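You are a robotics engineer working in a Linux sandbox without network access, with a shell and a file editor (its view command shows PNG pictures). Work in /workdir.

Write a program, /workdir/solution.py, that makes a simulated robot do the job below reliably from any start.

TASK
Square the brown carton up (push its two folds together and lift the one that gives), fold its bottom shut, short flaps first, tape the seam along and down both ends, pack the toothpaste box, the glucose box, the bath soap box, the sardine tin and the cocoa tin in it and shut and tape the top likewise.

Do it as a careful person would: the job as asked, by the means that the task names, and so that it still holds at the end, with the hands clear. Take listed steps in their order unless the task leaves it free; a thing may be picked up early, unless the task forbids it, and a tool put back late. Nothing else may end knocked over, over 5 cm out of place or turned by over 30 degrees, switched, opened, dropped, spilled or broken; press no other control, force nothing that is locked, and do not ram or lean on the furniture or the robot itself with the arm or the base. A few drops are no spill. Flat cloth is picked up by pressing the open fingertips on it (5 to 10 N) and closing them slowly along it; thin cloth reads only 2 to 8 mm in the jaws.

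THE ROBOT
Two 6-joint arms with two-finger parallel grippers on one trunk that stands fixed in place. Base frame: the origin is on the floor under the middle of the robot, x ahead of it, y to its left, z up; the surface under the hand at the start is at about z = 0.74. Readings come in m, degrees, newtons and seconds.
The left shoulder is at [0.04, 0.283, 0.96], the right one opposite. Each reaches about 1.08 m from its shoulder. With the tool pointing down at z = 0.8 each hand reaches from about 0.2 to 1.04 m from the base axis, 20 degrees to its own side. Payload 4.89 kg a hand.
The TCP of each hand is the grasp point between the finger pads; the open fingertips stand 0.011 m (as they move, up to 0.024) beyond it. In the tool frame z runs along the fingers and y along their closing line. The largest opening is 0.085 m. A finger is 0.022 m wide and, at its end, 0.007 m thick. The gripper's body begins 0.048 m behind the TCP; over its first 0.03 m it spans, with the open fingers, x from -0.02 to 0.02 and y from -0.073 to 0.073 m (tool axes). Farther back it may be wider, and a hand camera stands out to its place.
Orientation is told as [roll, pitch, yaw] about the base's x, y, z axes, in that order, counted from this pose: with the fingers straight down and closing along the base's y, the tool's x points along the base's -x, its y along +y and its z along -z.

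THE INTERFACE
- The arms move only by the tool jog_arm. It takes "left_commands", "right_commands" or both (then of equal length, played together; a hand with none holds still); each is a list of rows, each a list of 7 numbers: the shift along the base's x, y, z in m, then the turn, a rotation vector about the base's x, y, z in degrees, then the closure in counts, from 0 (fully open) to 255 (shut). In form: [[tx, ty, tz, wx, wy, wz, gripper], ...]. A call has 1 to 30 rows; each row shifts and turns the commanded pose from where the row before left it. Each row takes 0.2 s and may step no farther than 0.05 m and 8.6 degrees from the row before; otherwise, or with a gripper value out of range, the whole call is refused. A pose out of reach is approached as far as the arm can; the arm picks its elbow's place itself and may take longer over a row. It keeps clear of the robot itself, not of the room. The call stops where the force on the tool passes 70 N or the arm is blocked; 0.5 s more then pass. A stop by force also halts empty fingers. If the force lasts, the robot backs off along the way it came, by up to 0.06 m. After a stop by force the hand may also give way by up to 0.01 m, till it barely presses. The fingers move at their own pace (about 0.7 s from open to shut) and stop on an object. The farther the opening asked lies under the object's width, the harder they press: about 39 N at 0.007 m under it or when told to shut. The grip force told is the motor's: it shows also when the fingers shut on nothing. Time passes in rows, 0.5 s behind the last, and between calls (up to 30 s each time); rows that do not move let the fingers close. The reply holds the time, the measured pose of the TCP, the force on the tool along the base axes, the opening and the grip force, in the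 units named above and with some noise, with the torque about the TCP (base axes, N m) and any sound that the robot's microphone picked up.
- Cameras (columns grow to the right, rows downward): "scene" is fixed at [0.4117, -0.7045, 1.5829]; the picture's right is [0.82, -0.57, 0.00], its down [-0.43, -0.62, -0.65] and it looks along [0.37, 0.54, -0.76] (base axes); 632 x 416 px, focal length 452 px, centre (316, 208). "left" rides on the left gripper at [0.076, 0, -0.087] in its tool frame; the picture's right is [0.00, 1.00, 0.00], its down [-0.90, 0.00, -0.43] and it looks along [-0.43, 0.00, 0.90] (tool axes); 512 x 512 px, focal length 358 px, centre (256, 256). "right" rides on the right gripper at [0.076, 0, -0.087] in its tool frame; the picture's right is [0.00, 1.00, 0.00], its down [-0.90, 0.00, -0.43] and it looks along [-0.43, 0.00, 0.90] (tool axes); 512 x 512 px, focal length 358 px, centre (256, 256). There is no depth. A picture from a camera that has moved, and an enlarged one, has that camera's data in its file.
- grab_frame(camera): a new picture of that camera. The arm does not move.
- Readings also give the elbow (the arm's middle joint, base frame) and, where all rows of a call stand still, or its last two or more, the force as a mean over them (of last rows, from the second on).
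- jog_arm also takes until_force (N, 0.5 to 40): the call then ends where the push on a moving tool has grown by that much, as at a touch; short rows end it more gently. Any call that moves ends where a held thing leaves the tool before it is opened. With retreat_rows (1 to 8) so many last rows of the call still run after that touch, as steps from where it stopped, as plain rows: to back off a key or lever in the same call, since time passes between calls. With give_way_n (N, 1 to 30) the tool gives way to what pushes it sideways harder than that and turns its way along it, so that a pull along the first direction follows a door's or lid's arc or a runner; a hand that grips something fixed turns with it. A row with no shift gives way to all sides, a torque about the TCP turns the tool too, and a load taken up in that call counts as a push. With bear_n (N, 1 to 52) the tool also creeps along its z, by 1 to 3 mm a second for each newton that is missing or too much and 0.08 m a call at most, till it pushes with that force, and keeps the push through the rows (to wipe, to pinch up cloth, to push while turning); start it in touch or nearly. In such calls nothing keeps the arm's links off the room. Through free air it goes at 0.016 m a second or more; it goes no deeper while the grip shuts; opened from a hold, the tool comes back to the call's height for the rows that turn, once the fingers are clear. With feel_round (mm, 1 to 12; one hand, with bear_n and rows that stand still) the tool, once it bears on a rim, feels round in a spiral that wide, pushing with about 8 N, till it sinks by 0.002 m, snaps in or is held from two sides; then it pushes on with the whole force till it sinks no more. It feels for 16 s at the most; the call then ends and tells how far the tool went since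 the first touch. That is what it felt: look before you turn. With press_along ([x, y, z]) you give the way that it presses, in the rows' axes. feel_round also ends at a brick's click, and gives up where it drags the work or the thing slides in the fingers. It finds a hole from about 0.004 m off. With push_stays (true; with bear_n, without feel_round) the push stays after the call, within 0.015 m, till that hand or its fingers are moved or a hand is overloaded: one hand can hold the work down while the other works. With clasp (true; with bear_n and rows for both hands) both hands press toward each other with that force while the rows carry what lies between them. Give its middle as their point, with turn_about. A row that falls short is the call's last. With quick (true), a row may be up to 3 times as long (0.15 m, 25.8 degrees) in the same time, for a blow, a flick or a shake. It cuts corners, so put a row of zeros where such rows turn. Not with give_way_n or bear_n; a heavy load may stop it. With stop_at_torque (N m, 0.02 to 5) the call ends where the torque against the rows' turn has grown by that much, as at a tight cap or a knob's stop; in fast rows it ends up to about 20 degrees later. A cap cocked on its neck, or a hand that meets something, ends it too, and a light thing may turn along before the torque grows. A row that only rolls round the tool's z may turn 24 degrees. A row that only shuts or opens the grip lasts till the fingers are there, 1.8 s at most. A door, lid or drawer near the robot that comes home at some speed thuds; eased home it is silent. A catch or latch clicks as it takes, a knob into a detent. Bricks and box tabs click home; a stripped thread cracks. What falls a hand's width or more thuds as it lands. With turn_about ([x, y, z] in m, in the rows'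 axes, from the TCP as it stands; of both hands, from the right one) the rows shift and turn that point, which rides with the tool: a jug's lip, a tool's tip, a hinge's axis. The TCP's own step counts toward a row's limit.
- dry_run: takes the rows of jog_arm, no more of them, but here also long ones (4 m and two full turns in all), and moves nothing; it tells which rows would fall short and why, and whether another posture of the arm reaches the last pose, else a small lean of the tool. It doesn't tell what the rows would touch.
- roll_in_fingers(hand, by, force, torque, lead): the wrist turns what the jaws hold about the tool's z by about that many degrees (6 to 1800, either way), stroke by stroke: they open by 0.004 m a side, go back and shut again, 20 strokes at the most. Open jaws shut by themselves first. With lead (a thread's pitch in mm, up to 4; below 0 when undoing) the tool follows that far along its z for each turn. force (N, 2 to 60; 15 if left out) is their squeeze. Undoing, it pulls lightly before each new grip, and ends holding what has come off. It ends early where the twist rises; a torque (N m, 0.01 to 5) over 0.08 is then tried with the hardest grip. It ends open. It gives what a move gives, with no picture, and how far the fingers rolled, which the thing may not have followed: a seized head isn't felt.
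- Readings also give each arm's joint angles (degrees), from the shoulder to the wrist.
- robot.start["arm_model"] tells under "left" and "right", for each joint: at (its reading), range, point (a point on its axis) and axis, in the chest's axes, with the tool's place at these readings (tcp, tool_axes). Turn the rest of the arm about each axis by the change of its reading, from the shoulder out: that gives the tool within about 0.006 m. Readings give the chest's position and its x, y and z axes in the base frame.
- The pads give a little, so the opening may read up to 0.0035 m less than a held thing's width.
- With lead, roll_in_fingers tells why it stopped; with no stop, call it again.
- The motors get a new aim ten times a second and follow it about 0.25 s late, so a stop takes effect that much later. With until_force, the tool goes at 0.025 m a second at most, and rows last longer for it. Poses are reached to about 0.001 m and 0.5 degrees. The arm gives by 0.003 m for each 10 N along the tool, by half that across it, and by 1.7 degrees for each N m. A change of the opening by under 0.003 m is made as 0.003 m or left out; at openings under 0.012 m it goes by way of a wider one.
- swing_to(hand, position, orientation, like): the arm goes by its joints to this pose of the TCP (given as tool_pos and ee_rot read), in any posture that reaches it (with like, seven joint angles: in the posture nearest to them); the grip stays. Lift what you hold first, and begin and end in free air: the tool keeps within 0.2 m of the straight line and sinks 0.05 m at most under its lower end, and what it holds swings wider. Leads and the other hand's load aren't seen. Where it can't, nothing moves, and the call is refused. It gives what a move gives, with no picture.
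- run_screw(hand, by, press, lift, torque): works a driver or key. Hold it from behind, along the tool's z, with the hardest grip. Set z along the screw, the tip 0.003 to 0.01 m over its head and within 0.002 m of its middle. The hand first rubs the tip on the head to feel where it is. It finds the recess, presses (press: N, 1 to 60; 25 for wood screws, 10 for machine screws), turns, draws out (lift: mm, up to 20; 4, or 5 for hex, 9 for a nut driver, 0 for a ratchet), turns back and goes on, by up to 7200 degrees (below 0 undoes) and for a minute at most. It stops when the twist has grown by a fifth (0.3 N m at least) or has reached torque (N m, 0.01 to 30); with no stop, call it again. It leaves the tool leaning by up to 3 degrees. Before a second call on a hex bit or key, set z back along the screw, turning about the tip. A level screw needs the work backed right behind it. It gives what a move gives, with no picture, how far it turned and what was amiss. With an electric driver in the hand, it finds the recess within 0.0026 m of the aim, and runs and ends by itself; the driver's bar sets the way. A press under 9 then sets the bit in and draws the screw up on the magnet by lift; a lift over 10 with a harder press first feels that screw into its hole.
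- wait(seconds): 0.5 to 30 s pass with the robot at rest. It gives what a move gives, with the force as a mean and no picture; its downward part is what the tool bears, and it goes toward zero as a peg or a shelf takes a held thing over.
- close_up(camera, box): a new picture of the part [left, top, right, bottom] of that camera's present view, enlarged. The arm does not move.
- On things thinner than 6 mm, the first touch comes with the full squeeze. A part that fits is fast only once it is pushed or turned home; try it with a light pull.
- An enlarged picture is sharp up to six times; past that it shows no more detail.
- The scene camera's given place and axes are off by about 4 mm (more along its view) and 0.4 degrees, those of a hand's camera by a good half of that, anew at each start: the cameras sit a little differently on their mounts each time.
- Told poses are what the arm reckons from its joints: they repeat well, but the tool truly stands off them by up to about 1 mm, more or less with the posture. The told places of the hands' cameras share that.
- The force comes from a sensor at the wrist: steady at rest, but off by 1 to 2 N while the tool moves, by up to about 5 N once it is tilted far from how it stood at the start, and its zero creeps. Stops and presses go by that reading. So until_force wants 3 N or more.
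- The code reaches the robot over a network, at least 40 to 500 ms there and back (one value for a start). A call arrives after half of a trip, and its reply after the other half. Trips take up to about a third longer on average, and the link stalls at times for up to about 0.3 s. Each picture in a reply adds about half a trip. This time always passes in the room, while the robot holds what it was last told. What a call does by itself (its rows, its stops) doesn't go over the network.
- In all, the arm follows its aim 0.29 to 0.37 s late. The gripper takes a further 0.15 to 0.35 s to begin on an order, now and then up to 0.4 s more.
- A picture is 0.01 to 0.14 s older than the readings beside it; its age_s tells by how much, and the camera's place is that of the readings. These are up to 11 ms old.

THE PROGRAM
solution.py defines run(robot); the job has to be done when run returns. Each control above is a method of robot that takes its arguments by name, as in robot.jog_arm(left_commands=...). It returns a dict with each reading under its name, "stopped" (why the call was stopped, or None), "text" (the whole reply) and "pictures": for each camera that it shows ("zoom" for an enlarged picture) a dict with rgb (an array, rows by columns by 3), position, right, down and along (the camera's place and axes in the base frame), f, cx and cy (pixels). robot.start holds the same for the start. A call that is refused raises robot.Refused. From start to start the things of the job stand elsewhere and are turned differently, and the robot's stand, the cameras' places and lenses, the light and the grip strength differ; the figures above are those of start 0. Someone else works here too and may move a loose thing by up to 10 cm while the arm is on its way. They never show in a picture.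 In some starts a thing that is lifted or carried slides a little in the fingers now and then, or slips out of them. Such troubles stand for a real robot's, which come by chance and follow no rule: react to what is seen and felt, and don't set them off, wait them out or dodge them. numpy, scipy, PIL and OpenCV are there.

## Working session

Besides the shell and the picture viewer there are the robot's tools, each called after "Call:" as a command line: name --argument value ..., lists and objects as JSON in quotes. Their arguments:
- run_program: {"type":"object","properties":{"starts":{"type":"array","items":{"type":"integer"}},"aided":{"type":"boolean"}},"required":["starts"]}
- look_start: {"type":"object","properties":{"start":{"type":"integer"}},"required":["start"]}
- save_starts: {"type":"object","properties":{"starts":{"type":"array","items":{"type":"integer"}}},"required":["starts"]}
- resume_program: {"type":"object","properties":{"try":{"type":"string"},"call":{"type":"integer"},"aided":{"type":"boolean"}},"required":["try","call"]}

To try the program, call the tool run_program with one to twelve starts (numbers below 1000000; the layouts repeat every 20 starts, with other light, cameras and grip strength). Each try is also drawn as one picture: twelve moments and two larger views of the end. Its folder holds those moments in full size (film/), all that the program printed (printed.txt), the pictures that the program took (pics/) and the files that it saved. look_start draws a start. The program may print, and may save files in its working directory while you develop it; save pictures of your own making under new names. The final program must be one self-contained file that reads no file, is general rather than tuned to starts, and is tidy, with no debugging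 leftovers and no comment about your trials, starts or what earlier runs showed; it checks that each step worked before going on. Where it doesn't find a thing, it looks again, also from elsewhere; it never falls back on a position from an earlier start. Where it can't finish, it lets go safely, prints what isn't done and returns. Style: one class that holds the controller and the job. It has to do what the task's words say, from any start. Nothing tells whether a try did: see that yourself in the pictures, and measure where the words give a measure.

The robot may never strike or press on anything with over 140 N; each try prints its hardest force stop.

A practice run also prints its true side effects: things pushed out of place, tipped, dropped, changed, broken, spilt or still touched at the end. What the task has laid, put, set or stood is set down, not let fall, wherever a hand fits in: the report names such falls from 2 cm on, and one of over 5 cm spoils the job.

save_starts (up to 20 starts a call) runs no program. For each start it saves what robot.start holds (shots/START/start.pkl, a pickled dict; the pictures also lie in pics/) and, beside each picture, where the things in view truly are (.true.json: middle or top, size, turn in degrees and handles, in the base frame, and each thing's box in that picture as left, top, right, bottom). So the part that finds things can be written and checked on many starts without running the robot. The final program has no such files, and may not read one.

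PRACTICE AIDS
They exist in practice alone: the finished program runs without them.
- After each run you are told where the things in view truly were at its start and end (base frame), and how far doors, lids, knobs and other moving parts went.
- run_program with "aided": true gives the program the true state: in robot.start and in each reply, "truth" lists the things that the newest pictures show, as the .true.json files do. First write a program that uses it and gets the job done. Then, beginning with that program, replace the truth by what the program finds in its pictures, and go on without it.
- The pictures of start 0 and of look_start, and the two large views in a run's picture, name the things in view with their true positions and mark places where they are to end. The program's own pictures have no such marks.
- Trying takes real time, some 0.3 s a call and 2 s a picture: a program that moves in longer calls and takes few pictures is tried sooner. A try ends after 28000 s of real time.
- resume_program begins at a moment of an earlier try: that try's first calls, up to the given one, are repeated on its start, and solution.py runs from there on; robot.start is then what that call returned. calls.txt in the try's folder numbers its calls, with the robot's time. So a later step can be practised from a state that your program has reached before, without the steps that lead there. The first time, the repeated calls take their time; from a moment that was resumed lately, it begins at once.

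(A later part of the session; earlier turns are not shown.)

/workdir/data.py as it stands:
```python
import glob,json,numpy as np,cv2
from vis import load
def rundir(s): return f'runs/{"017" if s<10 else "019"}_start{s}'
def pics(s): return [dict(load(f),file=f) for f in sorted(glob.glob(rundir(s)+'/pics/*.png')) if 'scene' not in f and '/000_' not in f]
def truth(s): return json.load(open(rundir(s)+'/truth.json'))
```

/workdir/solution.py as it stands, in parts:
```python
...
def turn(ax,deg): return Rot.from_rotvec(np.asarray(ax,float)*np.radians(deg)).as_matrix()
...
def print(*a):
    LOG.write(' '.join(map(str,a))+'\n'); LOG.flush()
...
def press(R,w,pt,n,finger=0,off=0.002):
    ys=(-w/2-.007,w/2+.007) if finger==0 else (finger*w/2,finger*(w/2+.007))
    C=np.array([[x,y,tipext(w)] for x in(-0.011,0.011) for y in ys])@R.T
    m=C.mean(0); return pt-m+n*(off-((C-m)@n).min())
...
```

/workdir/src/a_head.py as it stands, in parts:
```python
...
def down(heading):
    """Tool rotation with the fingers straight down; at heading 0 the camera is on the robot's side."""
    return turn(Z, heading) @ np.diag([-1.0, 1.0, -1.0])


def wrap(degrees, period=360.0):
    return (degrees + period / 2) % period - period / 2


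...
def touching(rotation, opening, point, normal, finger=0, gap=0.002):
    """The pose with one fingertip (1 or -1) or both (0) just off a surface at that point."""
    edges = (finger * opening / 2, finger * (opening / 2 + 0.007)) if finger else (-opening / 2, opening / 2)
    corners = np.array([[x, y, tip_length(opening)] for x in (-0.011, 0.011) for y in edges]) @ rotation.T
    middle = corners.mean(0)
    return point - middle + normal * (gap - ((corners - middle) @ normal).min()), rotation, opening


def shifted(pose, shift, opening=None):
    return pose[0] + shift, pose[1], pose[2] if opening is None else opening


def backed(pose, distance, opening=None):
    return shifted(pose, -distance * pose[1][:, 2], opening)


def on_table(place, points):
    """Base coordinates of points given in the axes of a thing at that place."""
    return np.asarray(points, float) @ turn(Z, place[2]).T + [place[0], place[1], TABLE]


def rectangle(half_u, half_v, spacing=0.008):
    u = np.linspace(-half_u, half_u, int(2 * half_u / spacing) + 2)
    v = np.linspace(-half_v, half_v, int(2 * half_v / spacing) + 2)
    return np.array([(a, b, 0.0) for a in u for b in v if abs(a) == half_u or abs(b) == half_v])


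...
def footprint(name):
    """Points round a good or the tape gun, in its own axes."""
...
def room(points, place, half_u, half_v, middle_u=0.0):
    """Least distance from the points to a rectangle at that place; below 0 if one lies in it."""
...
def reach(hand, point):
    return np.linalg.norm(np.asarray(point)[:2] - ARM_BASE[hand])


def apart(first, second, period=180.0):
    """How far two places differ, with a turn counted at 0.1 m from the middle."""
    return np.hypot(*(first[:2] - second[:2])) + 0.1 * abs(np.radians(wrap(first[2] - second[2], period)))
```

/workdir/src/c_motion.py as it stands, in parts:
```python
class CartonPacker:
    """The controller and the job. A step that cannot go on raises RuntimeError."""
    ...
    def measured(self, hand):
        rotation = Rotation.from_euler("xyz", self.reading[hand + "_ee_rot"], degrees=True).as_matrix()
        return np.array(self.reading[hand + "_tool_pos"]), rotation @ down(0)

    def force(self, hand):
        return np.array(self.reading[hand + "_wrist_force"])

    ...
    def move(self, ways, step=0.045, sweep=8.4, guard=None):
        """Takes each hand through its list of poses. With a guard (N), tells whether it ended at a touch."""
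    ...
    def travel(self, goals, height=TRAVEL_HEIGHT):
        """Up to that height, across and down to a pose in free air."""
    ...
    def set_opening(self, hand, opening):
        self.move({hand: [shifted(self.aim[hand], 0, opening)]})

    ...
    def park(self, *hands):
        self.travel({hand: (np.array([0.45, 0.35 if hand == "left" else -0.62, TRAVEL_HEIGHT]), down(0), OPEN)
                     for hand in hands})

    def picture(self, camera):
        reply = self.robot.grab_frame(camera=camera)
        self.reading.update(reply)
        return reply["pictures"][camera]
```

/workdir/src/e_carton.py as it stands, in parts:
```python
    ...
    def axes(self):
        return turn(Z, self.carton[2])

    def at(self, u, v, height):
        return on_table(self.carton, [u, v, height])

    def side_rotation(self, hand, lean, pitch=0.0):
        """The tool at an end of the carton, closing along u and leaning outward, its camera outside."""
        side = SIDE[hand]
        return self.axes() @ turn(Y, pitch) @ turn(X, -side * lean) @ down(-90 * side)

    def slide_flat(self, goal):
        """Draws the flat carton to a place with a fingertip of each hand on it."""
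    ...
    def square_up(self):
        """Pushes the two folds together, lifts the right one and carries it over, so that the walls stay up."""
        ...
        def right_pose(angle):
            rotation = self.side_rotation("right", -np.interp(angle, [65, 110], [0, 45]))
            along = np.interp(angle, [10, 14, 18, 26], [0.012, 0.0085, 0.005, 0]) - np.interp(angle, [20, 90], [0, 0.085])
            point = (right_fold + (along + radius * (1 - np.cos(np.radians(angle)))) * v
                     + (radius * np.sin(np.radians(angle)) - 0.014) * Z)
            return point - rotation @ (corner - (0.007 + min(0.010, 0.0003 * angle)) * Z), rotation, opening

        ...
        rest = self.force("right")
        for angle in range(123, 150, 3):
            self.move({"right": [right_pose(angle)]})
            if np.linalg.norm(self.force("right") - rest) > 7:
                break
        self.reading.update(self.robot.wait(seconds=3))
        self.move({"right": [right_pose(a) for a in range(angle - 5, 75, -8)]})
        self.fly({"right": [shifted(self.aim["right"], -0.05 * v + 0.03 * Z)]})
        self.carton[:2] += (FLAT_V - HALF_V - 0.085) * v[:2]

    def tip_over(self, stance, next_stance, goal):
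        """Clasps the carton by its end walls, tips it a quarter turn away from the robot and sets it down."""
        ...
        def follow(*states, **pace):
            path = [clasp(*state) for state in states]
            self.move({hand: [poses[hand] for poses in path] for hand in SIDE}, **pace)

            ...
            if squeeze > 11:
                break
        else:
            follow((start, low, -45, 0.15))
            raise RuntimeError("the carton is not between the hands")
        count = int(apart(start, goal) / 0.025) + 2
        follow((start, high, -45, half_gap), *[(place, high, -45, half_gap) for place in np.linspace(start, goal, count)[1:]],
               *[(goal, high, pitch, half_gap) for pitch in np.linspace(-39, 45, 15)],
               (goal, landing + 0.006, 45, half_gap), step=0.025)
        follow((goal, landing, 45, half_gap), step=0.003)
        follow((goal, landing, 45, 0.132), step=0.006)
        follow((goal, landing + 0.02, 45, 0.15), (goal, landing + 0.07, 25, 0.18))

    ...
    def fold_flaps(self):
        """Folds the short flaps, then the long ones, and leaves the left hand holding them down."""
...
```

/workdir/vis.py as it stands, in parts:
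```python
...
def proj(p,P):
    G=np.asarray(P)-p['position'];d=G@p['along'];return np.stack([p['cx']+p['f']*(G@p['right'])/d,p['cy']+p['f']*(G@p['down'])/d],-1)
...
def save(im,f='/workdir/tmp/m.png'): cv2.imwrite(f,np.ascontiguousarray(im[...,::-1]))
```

```bash
cd /workdir && python3 - <<'EOF'
f='src/e_carton.py'; t=open(f).read()
t=t.replace("""(radius * np.sin(np.radians(angle)) - 0.014) * Z)""","""radius * np.sin(np.radians(angle)) * Z)""")
t=t.replace("""        self.carton[:2] += (FLAT_V - HALF_V - 0.085) * v[:2]\n""","")
t=t.replace("""               (goal, landing + 0.006, 45, half_gap), step=0.025)
        follow((goal, landing, 45, half_gap), step=0.003)
        follow((goal, landing, 45, 0.132), step=0.006)
""","""               (goal, landing + 0.008, 45, half_gap), step=0.025)
        follow((goal, landing - 0.008, 45, half_gap), step=0.003, guard=4)
        self.move({hand: [shifted(self.aim[hand], 0.012 * side * self.axes()[:, 1])] for hand, side in SIDE.items()}, step=0.006)
""")
open(f,'w').write(t)
EOF
cat > src/f_tape.py <<'EOF'
    # ---------------------------------------------------------------- taping

    @staticmethod
    def gun_pose(rotation, gun_point, point, opening=SHUT):
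        """The right hand's pose that puts a point of the tape gun, so turned, at that point."""
        return point + rotation @ (GUN_GRIP - gun_point), rotation @ turn(Y, -25) @ down(180), opening

    def lying_gun_pose(self, place, lift=0.0, opening=SHUT):
        return self.gun_pose(turn(Z, place[2]), np.zeros(3), on_table(place, [0, 0, lift]), opening)

    def roller_pose(self, along, height, handle):
        """The roller on the seam's plane, so high over the hinges; the handle points that many degrees up from +v."""
        rotation = self.axes() @ turn(Y, -90) @ turn(Z, 270 - handle)
        return self.gun_pose(rotation, GUN_ROLLER, self.at(0, along, self.hinge + height))

    def holds_gun(self):
        return abs(self.width("right") - HANDLE_WIDTH) < 0.005

    def take_gun(self):
        for _ in range(4):
            place = self.places["tape gun"]
            self.travel({"right": self.lying_gun_pose(place, 0.13, 0.06)}, height=1.02)
            self.find_gun()
            if apart(place, self.places["tape gun"], 360) < 0.03:
                break
        place = self.places["tape gun"]
        self.gun_home = place.copy() if self.gun_home is None else self.gun_home
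        self.fly({"right": [self.lying_gun_pose(place, 0.07, 0.06)]})
        self.move({"right": [self.lying_gun_pose(place, 0, 0.06)]}, step=0.02)
        self.set_opening("right", SHUT)
        if not self.holds_gun():
            raise RuntimeError("the tape gun is not in the fingers")
        self.move({"right": [self.lying_gun_pose(place, 0.03)]}, step=0.015)
        self.note_gun()

    def gun_turning_place(self):
        return self.at(-0.03, -0.40, 0.33)

    def raise_gun(self):
        """From lying just over the table to upright, with the roller off the right end wall."""
        start, ready = self.aim["right"], self.roller_pose(-HALF_V - 0.04, -TAPE_DOWN, 142)
        above = self.gun_turning_place()
        self.move({"right": [shifted(start, Z * (above[2] - start[0][2])), (above, start[1], SHUT),
                             (above, ready[1], SHUT), ready]})
        self.check_gun()

    def return_gun(self):
        home, above = self.lying_gun_pose(self.gun_home), self.gun_turning_place()
        if abs(self.aim["right"][1][2, 2]) < 0.7:
            self.move({"right": [(above, self.roller_pose(0, 0, 142)[1], SHUT), (above, home[1], SHUT),
                                 shifted(home, Z * (above[2] - home[0][2]))]})
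        self.move({"right": [shifted(home, 0.04 * Z), shifted(home, 0.012 * Z)]}, step=0.03)
        self.move({"right": [shifted(home, -0.008 * Z)]}, step=0.004, guard=4)
        self.set_opening("right", 0.06)
        self.fly({"right": [self.lying_gun_pose(self.gun_home, 0.13, 0.06)]})
        self.places["tape gun"], self.gun_home = self.gun_home, None

    def roll(self, path, inward, force, rest, depth):
        """Rolls through (along, height, handle) steps and holds the push; gives the depth that this takes."""
        for state in path:
            self.move({"right": [shifted(self.roller_pose(*state), depth * inward)]}, step=0.012)
            push = (rest - self.force("right")) @ inward
            depth += float(np.clip((force - push) / STIFFNESS, -0.002, 0.002))
        return depth

    def corner_hold(self):
        """The left hand leaves the seam and pins the carton down by its far left corner."""
        u, v = self.axes().T[:2]
        rotation = self.axes() @ turn(Y, 25) @ turn(X, -20) @ down(-135)
        hold = touching(rotation, SHUT, self.at(0.066, 0.07, self.hinge + CARD / 2), Z, gap=0.003)
        off = shifted(self.aim["left"], 0.03 * (v + Z))
        self.fly({"left": [off, shifted(off, 0.05 * (u + v), SHUT), shifted(hold, 0.04 * Z + 0.05 * v + 0.02 * u), hold]})
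        self.press({"left": -Z}, 20.0, 0.025)

    def tape_seam(self):
        """Runs the gun up the right end, along the seam and down the left end, and cuts the tape."""
        v = self.axes()[:, 1]
        wall, top, radius = HALF_V + CARD / 2, CARD / 2, ROLLER_RADIUS

        def round_edge(side, inset, handles):
            """Poses that carry the roller round the top edge of an end wall, from that wall up to the top."""
            return [self.roller_pose(side * (wall + radius * np.cos(angle)) + inset * np.cos(angle),
                                     top + radius * np.sin(angle), handle)
                    for angle, handle in zip(np.linspace(0, np.pi / 2, len(handles)), handles)]

        self.move({"right": [self.roller_pose(-wall - radius - 0.006, -TAPE_DOWN, 142)]}, step=0.015)
        rest = self.force("right")
        depth = self.press({"right": v}, 7.5, 0.03)["right"] - 0.006
        depth = self.roll([(-wall - radius, height, 142) for height in np.linspace(-TAPE_DOWN, -0.002, 5)[1:]],
                          v, 7.0, rest, depth)
        inset = depth - 0.003
        self.move({"right": round_edge(-1, inset, np.linspace(142, 65, 7))}, step=0.02, sweep=6)

        rest = self.force("right")
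        self.move({"right": [self.roller_pose(-wall + 0.006, top + radius, 65)]})
        depth = self.press({"right": -Z}, 9.0, 0.015, {"right": rest})["right"]
        depth = self.roll([(along, top + radius, 65) for along in np.linspace(-wall, -0.015, 5)[1:]], -Z, 9.0, rest, depth)
        self.corner_hold()
        self.roll([(along, top + radius, 65) for along in np.linspace(-0.015, wall - 0.002, 6)[1:]], -Z, 9.0, rest, depth)

        self.move({"right": round_edge(1, inset + 0.002, np.linspace(20, 65, 5))[::-1]}, step=0.02, sweep=6)
        rest = self.force("right")
        self.move({"right": [self.roller_pose(wall + radius + inset + 0.002, -0.005, 20)]})
        depth = self.press({"right": -v}, 6.5, 0.02, {"right": rest})["right"] - inset - 0.002
        depth = self.roll([(wall + radius, height, 20) for height in np.linspace(-0.005, -TAPE_DOWN - 0.004, 5)[1:]],
                          -v, 6.5, rest, depth)

        along, height = wall + radius - depth + 0.003, -TAPE_DOWN - 0.004
        self.move({"right": [self.roller_pose(along, height, handle) for handle in (20, 35, 50)]}, sweep=5)
        self.move({"right": [self.roller_pose(along + 0.05, height, 62)]}, step=0.008)
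        if "snap" not in self.reading["text"]:
            self.move({"right": [self.roller_pose(along + 0.09, height + 0.02, 75)]}, step=0.008)

    def leave_seam(self):
        u, v = self.axes().T[:2]
        self.fly({"left": [shifted(self.aim["left"], 0.05 * Z + 0.03 * u), shifted(self.aim["left"], 0.14 * Z + 0.08 * u + 0.3 * v)]})
        self.move({"right": [self.roller_pose(HALF_V + 0.07, 0.05, 65), self.roller_pose(-HALF_V - 0.04, 0.05, 100)]})

EOF
cat > src/g_goods.py <<'EOF'
    # ---------------------------------------------------------------- goods

    def outline(self, name, place=None):
        return on_table(self.places[name] if place is None else place, footprint(name))[:, :2]

    def others(self, name):
        """Points of everything low on the table but that thing."""
        return np.vstack([self.fixed] + [self.outline(other) for other in self.places if other != name])

    def grasp_pose(self, name, place, heading, lift=0.0, spare=0.0):
        """The left hand's pose on a good at that place, open by so much more than its width."""
        _, width, height = GOODS[name][0]
        lean, sunk = (25, 0.008) if name == ROUND else (0, 0.002)
        ahead = 0.0 if name == ROUND else HAND_U - GOODS[name][1][0]
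        point = on_table((place[0], place[1], heading), [ahead, 0, height - sunk + lift])
        return point, turn(Z, heading) @ turn(Y, -lean) @ down(0), width + spare if spare else SHUT

    def choose_grasp(self, name, place, standing):
        """The heading and spare opening with which the left hand gets at a good, or None."""
        width = GOODS[name][0][1]
        walls = on_table(self.carton, rectangle(HALF_U, HALF_V) if standing else rectangle(FLAT_U, FLAT_V))[:, :2]
        low = np.vstack([self.others(name), walls])
        tall = np.vstack([self.fixed, walls]) if standing else self.fixed
        wanted = WORK_YAW - 90 * (name == ROUND)
        headings = np.arange(-150, 31, 15) if name == ROUND else wrap(place[2] + np.array([0, 180]))
        for spare in (0.022, 0.012):
            for heading in sorted(headings, key=lambda h: abs(h - wanted)):
                point, rotation, _ = self.grasp_pose(name, place, heading)
                hand = (point[0], point[1], heading)
                if (-170 < heading < 120 and reach("left", point - 0.242 * rotation[:, 2]) < 0.875
                        and room(low, hand, 0.012, (width + spare) / 2 + 0.0125) > 0.002
                        and room(tall, hand, 0.054, 0.072) > 0.008
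                        and room(tall, hand, 0.08, 0.04, -0.07 if name == ROUND else -0.025) > 0.008):
                    return heading, spare
        return None

    def free_place(self, name, keep_out, standing, straight=False):
        """The nearest place on the table where a good is out of the way and can be taken again."""
        place, others = self.places[name], cKDTree(self.others(name))
        grid = [np.array([x, y, place[2]]) for x in np.arange(self.near_edge + 0.06, 0.9, 0.02)
                for y in np.arange(-0.2, self.left_edge - 0.05, 0.02) if 0.33 < reach("left", (x, y)) < 0.84]
        least = min(others.query(self.outline(name))[0].min() - 0.002, 0.004)
        for goal in sorted(grid, key=lambda g: apart(g, place)):
            points = self.outline(name, goal)
            if (points[:, 0].min() > self.near_edge + 0.015 and points[:, 1].max() < self.left_edge - 0.015
                    and all(room(points, *zone) > 0.008 for zone in keep_out)
                    and others.query(np.vstack([points, goal[:2]]))[0].min() > 0.03
                    and self.choose_grasp(name, goal, standing)
                    and (not straight or all(others.query(self.outline(name, between))[0].min() > least
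                                             for between in np.linspace(place, goal, 12)))):
                return goal
        return None

    def approach_good(self, name, standing):
        """Brings the left hand over a good and finds it from there; gives the grasp, or None if there is none."""
        for _ in range(4):
            place = self.places[name]
            grasp = self.choose_grasp(name, place, standing)
            self.travel({"left": self.grasp_pose(name, place, grasp[0], 0.11, 0.03) if grasp else
                         backed(self.fingertip_pose(name, place, 0), 0.13, OPEN)}, height=1.02 if standing else 0.9)
            self.find_goods(name)
            if apart(place, self.places[name]) < 0.015 or name == ROUND and np.hypot(*(place - self.places[name])[:2]) < 0.015:
                again = self.choose_grasp(name, self.places[name], standing)
                if not again or grasp and abs(again[0] - grasp[0]) < 40:
                    return again
        raise RuntimeError(f"the {name} does not stay where it is seen")

    def take_good(self, name, heading, spare):
        place = self.places[name]
        self.fly({"left": [self.grasp_pose(name, place, heading, 0.045, spare)]})
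        if self.move({"left": [self.grasp_pose(name, place, heading, 0, spare)]}, guard=5):
            raise RuntimeError(f"the fingers met something at the {name}")
        self.set_opening("left", SHUT)
        if abs(self.width("left") - GOODS[name][0][1]) > 0.006:
            raise RuntimeError(f"the {name} is not in the fingers")
        self.move({"left": [self.grasp_pose(name, place, heading, 0.06)]}, step=0.02)

    def lower_good(self, name, resting, spare):
        """Lowers the held good till it rests and lets go; False, still holding it, if it lands too high."""
        self.move({"left": [shifted(resting, -0.008 * Z)]}, guard=4)
        if self.measured("left")[0][2] > resting[0][2] + 0.012:
            return False
        self.set_opening("left", GOODS[name][0][1] + spare)
        return True

    def fingertip_pose(self, name, place, gap):
        """The left hand leaning toward its shoulder, with its shut fingertips over a good."""
        away = place[:2] - ARM_BASE["left"]
        rotation = turn(Z, np.degrees(np.arctan2(away[1], away[0]))) @ turn(Y, -35) @ down(0)
        return touching(rotation, SHUT, on_table(place, [0, 0, GOODS[name][0][2]]), Z, gap=gap)

    def move_good(self, name, keep_out, standing, grasp):
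        """Puts a good somewhere free: in the fingers if they get at it, else drawn along under a fingertip."""
        goal = self.free_place(name, keep_out, standing, straight=not grasp)
        if goal is None:
            raise RuntimeError(f"there is no free place for the {name}")
        place = self.places[name]
        if grasp:
            self.take_good(name, *grasp)
            self.move({"left": [self.grasp_pose(name, goal, grasp[0], lift) for lift in (0.06, 0.015)]}, step=0.035)
            if not self.lower_good(name, self.grasp_pose(name, goal, grasp[0]), grasp[1]):
                raise RuntimeError(f"something is in the way of the {name}")
        else:
            behind = place - 0.008 * (goal - place) / np.hypot(*(goal - place)[:2])
            self.fly({"left": [self.fingertip_pose(name, behind, gap) for gap in (0.04, 0.004)]}, step=0.03)
            self.press({"left": -Z}, 4.0, 0.015)
            self.move({"left": [shifted(self.aim["left"], [*(goal - place)[:2], 0])]}, step=0.012)
        self.places[name] = goal
        self.fly({"left": [shifted(self.aim["left"], 0.05 * Z), backed(self.aim["left"], 0.11)]})

    def pack(self, name):
        """Takes a good from the table and sets it down in its place in the carton."""
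        for _ in range(3):
            grasp = self.approach_good(name, True)
            if grasp:
                break
            self.move_good(name, [(self.carton, HALF_U + 0.07, HALF_V + 0.07)], True, None)
        else:
            raise RuntimeError(f"the hand does not get at the {name}")
        self.take_good(name, *grasp)
        u, v, height = GOODS[name][1]

        def resting():
            pose = self.grasp_pose(name, self.at(u, v, 0), self.carton[2] - 90 * (name == ROUND), FLOOR + height)
            return shifted(pose, -pose[1] @ self.slide_in_hand(name))

        rim = TABLE + HINGE["top"] + FLAP + 0.055
        start = self.aim["left"]
        inward = np.array([*(ARM_BASE["left"] - start[0][:2]), 0]) * max(0.0, 1 - 0.8 / reach("left", start[0]))
        self.move({"left": [shifted(start, inward + Z * (rim - start[0][2]))]})
        self.watch_carton()
        inside = resting()
        self.fly({"left": [shifted(inside, Z * (rim - inside[0][2]))]})
        if not self.lower_good(name, inside, 0.008):
            raise RuntimeError(f"the {name} does not go into the carton")
        self.fly({"left": [shifted(self.aim["left"], Z * (rim - self.aim["left"][0][2]))]}, step=0.03)
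        del self.places[name]
        self.packed.append(name)

    # ---------------------------------------------------------------- making room

    def choose_work_place(self):
        """Where the carton is to stand: in reach of both hands, clear of the gun and with few goods in the way."""
        gun = self.outline("tape gun")

        def cost(place):
            lacks = (self.near_edge + 0.135 - place[0], 0.56 - place[0], reach("left", place) - 0.82,
                     0.02 - room(gun, place, 0.16, 0.19), 0.04 - room(self.fixed, place, 0.17, 0.17))
            crowd = sum(room(self.outline(name), place, 0.16, 0.19) < 0 for name in GOODS)
            return 100 * sum(max(0.0, lack) for lack in lacks) + crowd + 2 * apart(place, np.array([0.58, -0.25, WORK_YAW]))

        return min((np.array([x, y, WORK_YAW]) for x in np.arange(0.5, 0.76, 0.01) for y in np.arange(-0.4, 0.0, 0.01)), key=cost)

    @staticmethod
    def squaring_zones(start, goal):
        """Rectangles that the flat carton sweeps on its way to a place, and that the fingers need there."""
        swept = [(place, FLAT_U + 0.004, FLAT_V + 0.004) for place in np.linspace(start, goal, 4)[1:]]
        return swept + [(goal, FLAT_U + 0.004, FLAT_V + 0.014), (goal, 0.04, FLAT_V + 0.038)]

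    def choose_squaring_place(self, in_the_way):
        """Where to square the carton up; it stays where it lies if it can."""
        start, gun = self.carton, self.outline("tape gun")
        goods = [self.outline(name) for name in GOODS if name not in in_the_way]
        kept = np.vstack([gun, self.fixed])

        def cost(place):
            zones = self.squaring_zones(start, place)
            corners = on_table(place, [[-0.06, -FLAT_V, 0], [-0.06, FLAT_V, 0]])
            lacks = (self.near_edge + 0.02 - corners[:, 0].min(), 0.5 - place[0],
                     reach("left", on_table(place, [0, FLAT_V - 0.03, 0])) - 0.85,
                     reach("right", on_table(place, [0, -FLAT_V, 0])) - 0.82,
                     0.04 - room(self.fixed, place, FLAT_U, HALF_V), *(-room(kept, *zone) for zone in zones))
            crowd = sum(any(room(points, *zone) < 0 for zone in zones) for points in goods)
            return 100 * sum(max(0.0, lack) for lack in lacks) + crowd + 0.5 * (apart(place, start) > 0) + 3 * apart(place, start)

        steps = np.arange(-8, 9) * 0.02
        return min((np.array([start[0] + dx, start[1] + dy, yaw]) for yaw in (start[2], start[2] / 2, 0.0)
                    for dx in steps for dy in steps), key=cost)

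    def make_room(self):
        """Moves the goods that are in the carton's way, then the flat carton to where the hands have room."""
        self.work_place = self.choose_work_place()
        zones = [(self.work_place, 0.16, 0.19)]

        def in_the_way():
            return [name for name in GOODS if any(room(self.outline(name), *zone) < 0 for zone in zones)]

        goal = self.choose_squaring_place(in_the_way())
        zones += self.squaring_zones(self.carton, goal) + [(self.carton, FLAT_U - 0.01, FLAT_V - 0.01)]
        for _ in range(2 * len(GOODS)):
            if not in_the_way():
                break
            name = max(in_the_way(), key=lambda n: (bool(self.choose_grasp(n, self.places[n], False)), self.places[n][1]))
            self.move_good(name, zones, False, self.approach_good(name, False))
        if apart(self.carton, goal) > 0.004:
            self.find_flat()
            self.slide_flat(goal)

EOF
cat > src/h_job.py <<'EOF'
    # ---------------------------------------------------------------- the job

    def shut_and_tape(self, end):
        self.hinge = HINGE[end]
        self.find_carton(end)
        self.fold_flaps()
        self.find_shut_carton()
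        self.take_gun()
        self.raise_gun()
        self.tape_seam()
        self.leave_seam()
        self.return_gun()

    def run(self):
        self.survey()
        self.make_room()
        self.find_flat()
        self.square_up()
        self.find_carton("lying")
        self.tip_over("lying", "bottom", self.work_place)
        self.shut_and_tape("bottom")
        self.second_half()

    def second_half(self):
        self.find_carton("taped")
        self.tip_over("bottom", "lying", self.work_place)
        self.tip_over("lying", "top", self.work_place)
        self.find_carton("top")
        self.third()

    def third(self):
        self.travel({"right": self.viewpoint("right", 0.30, 0.3)})
        for name in GOODS:
            self.pack(name)
        self.shut_and_tape("top")
        self.find_carton("done")
        self.park(*SIDE)


EOF
cat > src/d_look.py <<'EOF'
    # ---------------------------------------------------------------- looking

    def viewpoint(self, hand, out, height):
        return self.at(0, SIDE[hand] * out, height), self.side_rotation(hand, 20), OPEN

    def survey(self):
        views = []
        for x, height, lean in ((0.45, 1.24, 0), (0.68, 1.2, 5)):
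            self.fly({hand: [(np.array([x, y, height]), turn(Y, lean) @ down(0), OPEN)]
                      for hand, y in (("left", 0.11), ("right", -0.45))})
            views += [self.picture(hand) for hand in SIDE]
        self.see_survey(views)

    def find_flat(self):
        self.travel({hand: self.viewpoint(hand, 0.17, 0.2) for hand in SIDE}, height=0.92)
        self.see_carton("flat", [self.picture(hand) for hand in SIDE])

    def find_carton(self, state):
        height = {"lying": 0.177, "bottom": 0.273, "taped": 0.19, "top": 0.191, "done": 0.11}[state]
        self.travel({hand: self.viewpoint(hand, 0.22, height + 0.11) for hand in SIDE}, height=TABLE + height + 0.08)
        self.see_carton(state, [self.picture(hand) for hand in SIDE])

    def find_shut_carton(self):
        self.fly({"right": [self.viewpoint("right", 0.2, self.hinge + 0.13)]})
        self.see_carton("shut", [self.picture("right")])

    def watch_carton(self):
        self.see_carton("top", [self.picture("right")])

    def find_gun(self):
        self.see_thing("tape gun", [self.picture("right")])

    def find_goods(self, name):
        self.see_thing(name, [self.picture("left")])

    def note_gun(self):
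        self.picture("right")

    def check_gun(self):
        self.picture("right")

    def slide_in_hand(self, name):
        self.picture("left")
        return np.zeros(3)

EOF
cat > dev.py <<'EOF'
import json, traceback, sys
np.set_printoptions(precision=4, suppress=True, linewidth=200)
LOG = open('log.txt', 'w')
def log(*a):
    LOG.write(' '.join(map(str, a)) + '\n'); LOG.flush()
def mm(v): return '(' + ','.join(f'{x*1000:.0f}' for x in v) + ')'
class Spy:
    def __init__(s, robot):
        s.robot = robot; s.start = robot.start; s.Refused = robot.Refused; s.T = {}; s.now = {}; s.n = 0; s.pics = []; s.take(robot.start); s.job = None
    def take(s, r):
        t = r.get('truth')
        if t:
            t = t['things'] if isinstance(t, dict) else t
            s.now = {x['name'].replace('brown carton ', ''): x for x in t}; s.T.update(s.now)
        return r
    def where(s):
        f = sys._getframe(2); names = []
        while f and len(names) < 6:
            if f.f_code.co_name not in ('move', 'fly', 'follow', '<dictcomp>', '<listcomp>', 'picture', 'set_opening', 'travel'): names.append(f'{f.f_code.co_name}:{f.f_lineno}')
            f = f.f_back
        return names[0]
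    def state(s):
        o = []
        for n, t in sorted(s.now.items()):
            k = ''.join(w[0] for w in n.split())
            if 'now' in t and k not in ('bw', 'rw') and abs(t['now'] - (90 if k == 'lw' else 0)) > 1.5: o.append(f"{k}={t['now']:.0f}")
            elif n == 'brown carton': o.append(f"C{mm(t['centre'])}y{t['yaw']+90:.0f}t{t['tilt']}")
        return ' '.join(o)
    def jog_arm(s, **k):
        r = s.take(s.robot.jog_arm(**k)); s.n += 1
        o = f"{s.n} [{r['time_s']:.0f}] {s.where()}"
        for h in SIDE:
            if h + '_commands' in k or np.linalg.norm(r[h + '_wrist_force']) > 5:
                o += f" {h[0].upper()}{mm(r[h+'_tool_pos'])} F(" + ','.join(f'{x:.1f}' for x in r[h + '_wrist_force']) + f") w{r[h+'_grip_width']*1000:.0f}"
                if h == 'right' and abs(r['right_grip_width'] - .022) < .004: o += f" M{np.linalg.norm(r['right_ft_torque']):.2f}"
        if r['stopped']: o += ' STOP ' + r['stopped'][11:75]
        ex = [l for l in r['text'].split('\n') if not l.startswith(('stops so', 'left_', 'right_', 'time_s', 'chest', 'left j', 'right j', 'stopped'))]
        log(o, ('## ' + ' / '.join(ex)[:230]) if ex else '', s.state()); return r
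    def grab_frame(s, camera):
        r = s.take(s.robot.grab_frame(camera=camera)); s.n += 1
        s.pics.append(dict(n=s.n, camera=camera, where=s.where(), truth=s.now, position=list(map(float, r['pictures'][camera]['position'])),
                           carton=None if s.job.carton is None else list(map(float, s.job.carton)), hinge=s.job.hinge,
                           pose={h: [r[h + '_tool_pos'], r[h + '_ee_rot'], r[h + '_grip_width']] for h in SIDE}))
        json.dump(s.pics, open('pics.json', 'w')); return r
    def __getattr__(s, name):
        def call(**k):
            s.n += 1; return s.take(getattr(s.robot, name)(**k))
        return call
NAMES = {'tape gun': 'red tape gun'}
def true_place(T, name):
    t = T[NAMES.get(name, name)]; return np.array([*t['centre'][:2], t['yaw']], float)
def true_carton(T, state):
    t = T['brown carton']; yaw = wrap(t['yaw'] + 90, 180); Q = turn(Z, yaw); c = np.array(t['centre'])
    if state == 'flat': c = c - .085 * Q[:, 1]
    elif state == 'lying': c = c - .085 * np.cos(np.radians(T['left wall']['now'])) * Q[:, 1]
    else: c = c + .087 * Q[:, 0] * (1 if c[2] > .84 else -1)
    return np.array([c[0], c[1], yaw])
class Aided(CartonPacker):
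    def see_survey(s, views):
        T = s.robot.T; s.carton = true_carton(T, 'flat')
        for n in GOODS: s.places[n] = true_place(T, n)
        s.places['tape gun'] = true_place(T, 'tape gun') if 'red tape gun' in T else None
        key = int(np.argmin([np.hypot(*(np.array(l[0][:2]) - s.carton[:2])) + .002 * abs(l[0][2] - s.carton[2]) for l in LAYOUTS])); l = LAYOUTS[key]
        s.near_edge, s.left_edge = l[1], l[2]; s.fixed = on_table(l[3], rectangle(.0965, .21))[:, :2]
        if s.places['tape gun'] is None: s.places['tape gun'] = np.array(l[4])
        log('layout', key, s.carton, s.places)
    def see_carton(s, state, views):
        old = s.carton; s.carton = true_carton(s.robot.T, state); log('   carton', state, s.carton, 'was', old)
    def see_thing(s, name, views):
        for n in s.places:
            if NAMES.get(n, n) in s.robot.now: s.places[n] = true_place(s.robot.now, n)
        log('   thing', name, s.places[name])
def goods_state(job):
    for n, t in job.robot.now.items():
        if n in GOODS and job.carton is not None: log('     ', n, mm((np.array(t['centre']) - job.at(0, 0, 0)) @ job.axes()), wrap(t['yaw'] - job.carton[2], 180), t['tilt'])
def begin(robot, cls):
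    spy = Spy(robot); job = cls(spy); spy.job = job
    for h in SIDE: job.aim[h] = (*job.aim[h][:2], job.width(h) if job.width(h) > .025 else 0)
    return job
def guarded(f):
    try: f()
    except Exception: log(traceback.format_exc()); print(traceback.format_exc()[-300:])
EOF
cat > mk.sh <<'EOF'
#!/bin/bash
# ./mk.sh [extra files]  -> solution.py ; without arguments the final program
cat src/[a-h]_*.py > main.py
if [ $# -eq 0 ]; then cat main.py src/z_run.py > solution.py; else cat main.py layouts.py dev.py "$@" > solution.py; fi
python3 -m py_compile solution.py && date
EOF
cat > src/z_run.py <<'EOF'
def run(robot):
    CartonPacker(robot).run()
EOF
ls tmp/*.py; grep -n "mosaic\|green" -l tmp/*.py
```

```text
tmp/grip.py
tmp/gun.py
tmp/k1.py
tmp/t1.py
tmp/t2.py
tmp/t3.py
tmp/top.py
```

```bash
cd /workdir; cat tmp/top.py; python3 - <<'EOF'
from data import *
from vis import *
# colour samples per start and camera
def samp(p,P):
    uv=proj(p,P); ok=(uv[:,0]>2)&(uv[:,0]<509)&(uv[:,1]>2)&(uv[:,1]<300); uv=uv[ok].astype(int); return p['rgb'][uv[:,1],uv[:,0]].astype(float)
def lc(c):
    c=np.log(c+2.); return np.stack([c[...,0]-c[...,1],c[...,2]-c[...,1],c.mean(-1)],-1)
for s in range(20):
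    T=truth(s); P=pics(s); t=T['inside']; a=np.radians(t['yaw']+90); u=np.array([np.cos(a),np.sin(a),0]); v=np.array([-u[1],u[0],0])
    c=np.array([*t['top'][:2],.752])+.0445*u-.085*v
    G=np.array([c+i*u+j*v for i in np.linspace(-.11,.11,9) for j in np.linspace(-.18,.18,15)])
    o=f'{s:2d}'
    for p in P[:2]:
        L=lc(p['rgb'][:300].astype(float)).reshape(-1,3); g=L[L[:,0]<-.15]; m=np.median(g,0)
        k=lc(samp(p,G)); o+=f" | tab {m.round(2)} sd{(np.percentile(g,84,0)-np.percentile(g,16,0)).round(2)/2} card-tab {(np.median(k,0)-m).round(2)}"
    print(o)
EOF
```

```text
import pickle,numpy as np,cv2
def ortho(p,z,x0=.3,x1=1.25,y0=-.95,y1=.6,res=.004):
    xs=np.arange(x1,x0,-res);ys=np.arange(y1,y0,-res)
    G=np.stack([*np.meshgrid(xs,ys,indexing='ij'),np.full((len(xs),len(ys)),z)],-1)-p['position']
    d=G@p['along'];u=p['cx']+p['f']*(G@p['right'])/d;v=p['cy']+p['f']*(G@p['down'])/d
    return cv2.remap(p['rgb'],(u-.5).astype('f4'),(v-.5).astype('f4'),cv2.INTER_LINEAR)
ims=[]
for s in range(20):
    d=pickle.load(open(f'/workdir/shots/{s}/start.pkl','rb'))
    o=ortho(d['pictures']['scene'],.74)
    for c in('left','right'):
        p=dict(d['pictures'][c]);p['rgb']=p['rgb'][:300]
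        q=ortho(p,.74);m=q.max(2)>0;o[m]=q[m]
    for x in(.4,.6,.8,1.0): o[int((1.25-x)/.004),::4]=255
    for y in(-.8,-.6,-.4,-.2,0,.2,.4): o[::4,int((.6-y)/.004)]=255
    cv2.putText(o,str(s),(3,15),0,.6,(255,255,0),2);ims.append(o)
cv2.imwrite('/workdir/tmp/m.png',np.vstack([np.hstack(ims[i:i+4]) for i in range(0,20,4)])[...,::-1])
 0 | tab [-0.37 -0.09  4.76] sd[0.03 0.01 0.1 ] card-tab [ 0.52 -0.16  0.06] | tab [-0.37 -0.1   4.76] sd[0.035 0.01  0.07 ] card-tab [ 0.51 -0.15 -0.02]
 1 | tab [-0.31 -0.16  4.54] sd[0.025 0.015 0.09 ] card-tab [ 0.55 -0.17  0.02] | tab [-0.29 -0.17  4.63] sd[0.02  0.01  0.055] card-tab [ 0.53 -0.16  0.  ]
 2 | tab [-0.31 -0.16  4.67] sd[0.025 0.015 0.13 ] card-tab [ 0.53 -0.16  0.07] | tab [-0.34 -0.12  4.44] sd[0.025 0.015 0.12 ] card-tab [ 0.53 -0.17  0.06]
 3 | tab [-0.29 -0.16  4.76] sd[0.04 0.01 0.13] card-tab [ 0.49 -0.15  0.04] | tab [-0.31 -0.14  4.74] sd[0.025 0.015 0.07 ] card-tab [ 0.51 -0.16 -0.04]
 4 | tab [-0.35 -0.1   4.58] sd[0.025 0.01  0.11 ] card-tab [ 0.54 -0.17  0.06] | tab [-0.34 -0.11  4.62] sd[0.02  0.015 0.07 ] card-tab [ 0.52 -0.16  0.04]
 5 | tab [-0.3  -0.19  4.5 ] sd[0.03  0.01  0.125] card-tab [ 0.54 -0.16  0.08] | tab [-0.31 -0.18  4.57] sd[0.025 0.015 0.08 ] card-tab [ 0.52 -0.16  0.05]
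 6 | tab [-0.42 -0.08  4.68] sd[0.03 0.01 0.12] card-tab [ 0.54 -0.16  0.09] | tab [-0.36 -0.12  4.54] sd[0.02 0.01 0.07] card-tab [ 0.53 -0.16  0.1 ]
 7 | tab [-0.34 -0.14  4.53] sd[0.025 0.015 0.07 ] card-tab [ 0.54 -0.16  0.12] | tab [-0.32 -0.15  4.47] sd[0.03 0.02 0.09] card-tab [ 0.52 -0.16  0.06]
 8 | tab [-0.4  -0.09  4.64] sd[0.03  0.015 0.085] card-tab [ 0.54 -0.16  0.11] | tab [-0.38 -0.08  4.87] sd[0.02 0.01 0.06] card-tab [ 0.52 -0.15  0.1 ]
 9 | tab [-0.36 -0.06  4.75] sd[0.03  0.015 0.13 ] card-tab [ 0.53 -0.16  0.11] | tab [-0.32 -0.09  4.53] sd[0.025 0.01  0.085] card-tab [ 0.52 -0.15  0.04]
10 | tab [-0.35 -0.11  4.57] sd[0.03  0.02  0.125] card-tab [ 0.53 -0.16  0.11] | tab [-0.43 -0.07  4.51] sd[0.025 0.015 0.105] card-tab [ 0.53 -0.16  0.04]
11 | tab [-0.3  -0.14  4.61] sd[0.03  0.02  0.085] card-tab [ 0.54 -0.17  0.15] | tab [-0.33 -0.12  4.55] sd[0.025 0.01  0.08 ] card-tab [ 0.53 -0.16  0.05]
12 | tab [-0.27 -0.14  4.94] sd[0.02  0.01  0.085] card-tab [ 0.5  -0.16  0.11] | tab [-0.24 -0.17  4.92] sd[0.015 0.01  0.08 ] card-tab [ 0.49 -0.16  0.01]
13 | tab [-0.34 -0.1   4.75] sd[0.03  0.015 0.155] card-tab [ 0.53 -0.16  0.04] | tab [-0.36 -0.09  4.72] sd[0.025 0.01  0.095] card-tab [ 0.52 -0.16  0.02]
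14 | tab [-0.35 -0.13  4.59] sd[0.03  0.015 0.11 ] card-tab [ 0.53 -0.16  0.11] | tab [-0.31 -0.18  4.68] sd[0.02  0.01  0.075] card-tab [ 0.52 -0.16  0.01]
15 | tab [-0.34 -0.14  4.64] sd[0.025 0.015 0.095] card-tab [ 0.53 -0.16  0.11] | tab [-0.39 -0.11  4.57] sd[0.03  0.015 0.1  ] card-tab [ 0.53 -0.16  0.06]
16 | tab [-0.33 -0.12  4.67] sd[0.02  0.015 0.11 ] card-tab [ 0.53 -0.16  0.11] | tab [-0.31 -0.11  4.67] sd[0.02  0.015 0.075] card-tab [ 0.51 -0.16  0.08]
17 | tab [-0.32 -0.17  4.66] sd[0.02 0.01 0.12] card-tab [ 0.53 -0.16  0.1 ] | tab [-0.32 -0.12  4.52] sd[0.025 0.02  0.1  ] card-tab [ 0.52 -0.17  0.07]
18 | tab [-0.35 -0.11  4.64] sd[0.02  0.01  0.085] card-tab [ 0.54 -0.17  0.03] | tab [-0.33 -0.12  4.75] sd[0.025 0.015 0.065] card-tab [ 0.52 -0.16  0.02]
19 | tab [-0.38 -0.07  4.8 ] sd[0.02  0.01  0.095] card-tab [ 0.53 -0.17  0.05] | tab [-0.35 -0.1   4.74] sd[0.02 0.01 0.06] card-tab [ 0.52 -0.17  0.02]
```

```bash
cd /workdir && cat > tmp/col.py <<'EOF'
import sys; sys.path.insert(0,'/workdir')
from data import *
from vis import *
def lc(rgb):
    c=np.log(cv2.GaussianBlur(rgb.astype('f4'),(0,0),.7)+4); L=np.stack([c[...,0]-c[...,1],c[...,2]-c[...,1],c.mean(-1)],-1)
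    g=L[:300].reshape(-1,3); g=g[(g[:,0]<-.15)&(g[:,1]<0.02)]; return L-np.median(g,0)+[-.33,-.12,0]
def samp(p,L,P):
    uv=proj(p,P); ok=(uv[:,0]>2)&(uv[:,0]<509)&(uv[:,1]>2)&(uv[:,1]<300); uv=uv[ok].astype(int); return L[uv[:,1],uv[:,0]],p['rgb'][uv[:,1],uv[:,0]]
S={}
def Rz(d): a=np.radians(d); return np.array([[np.cos(a),-np.sin(a),0],[np.sin(a),np.cos(a),0],[0,0,1]])
for s in range(20):
    T=truth(s)
    for p in pics(s):
        L=lc(p['rgb'])
        for n,t in T.items():
            if n.endswith(('box','tin')):
                l,w,h=t['size']; k=.3 if 'cocoa' in n else .44
                G=np.random.uniform(-k,k,(60,3))*[l,w,0]+[0,0,h/2]
            elif 'gun' in n: G=np.random.uniform(-1,1,(60,3))*[.036,.036,0]+[.0365,.011,.024]
            elif n=='back wall': G=np.random.uniform(-1,1,(40,3))*[.1,.1,0]
            else: continue
            a,b=samp(p,L,G@Rz(t.get('yaw',0)).T+t['centre']); S.setdefault(n,[]).append(np.hstack([a,b]))
        uv=np.random.randint(0,300,(300,2))*[1,1.7]; uv=uv.astype(int); S.setdefault('all',[]).append(np.hstack([L[uv[:,0],uv[:,1]],p['rgb'][uv[:,0],uv[:,1]]]))
ims=[]
for n,v in S.items():
    v=np.vstack(v); im=np.full((400,400,3),60,np.uint8)
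    for x in np.arange(-1.5,1.6,.5): im[:,int(np.clip(200+x*130,0,399))]=90; im[int(np.clip(130-x*130,0,399))]=90
    im[130]=im[:,200]=150
    for r in v: im[int(np.clip(130-r[1]*130,0,399)),int(np.clip(200+r[0]*130,0,399))]=r[3:]
    cv2.putText(im,n+f' L{np.percentile(v[:,2],[5,50,95]).round(2)}',(3,390),0,.5,(255,255,0)); ims.append(im)
save(np.vstack([np.hstack(ims[:4]),np.hstack(ims[4:8])]))
EOF
python3 tmp/col.py
```

```text
(no output)
```

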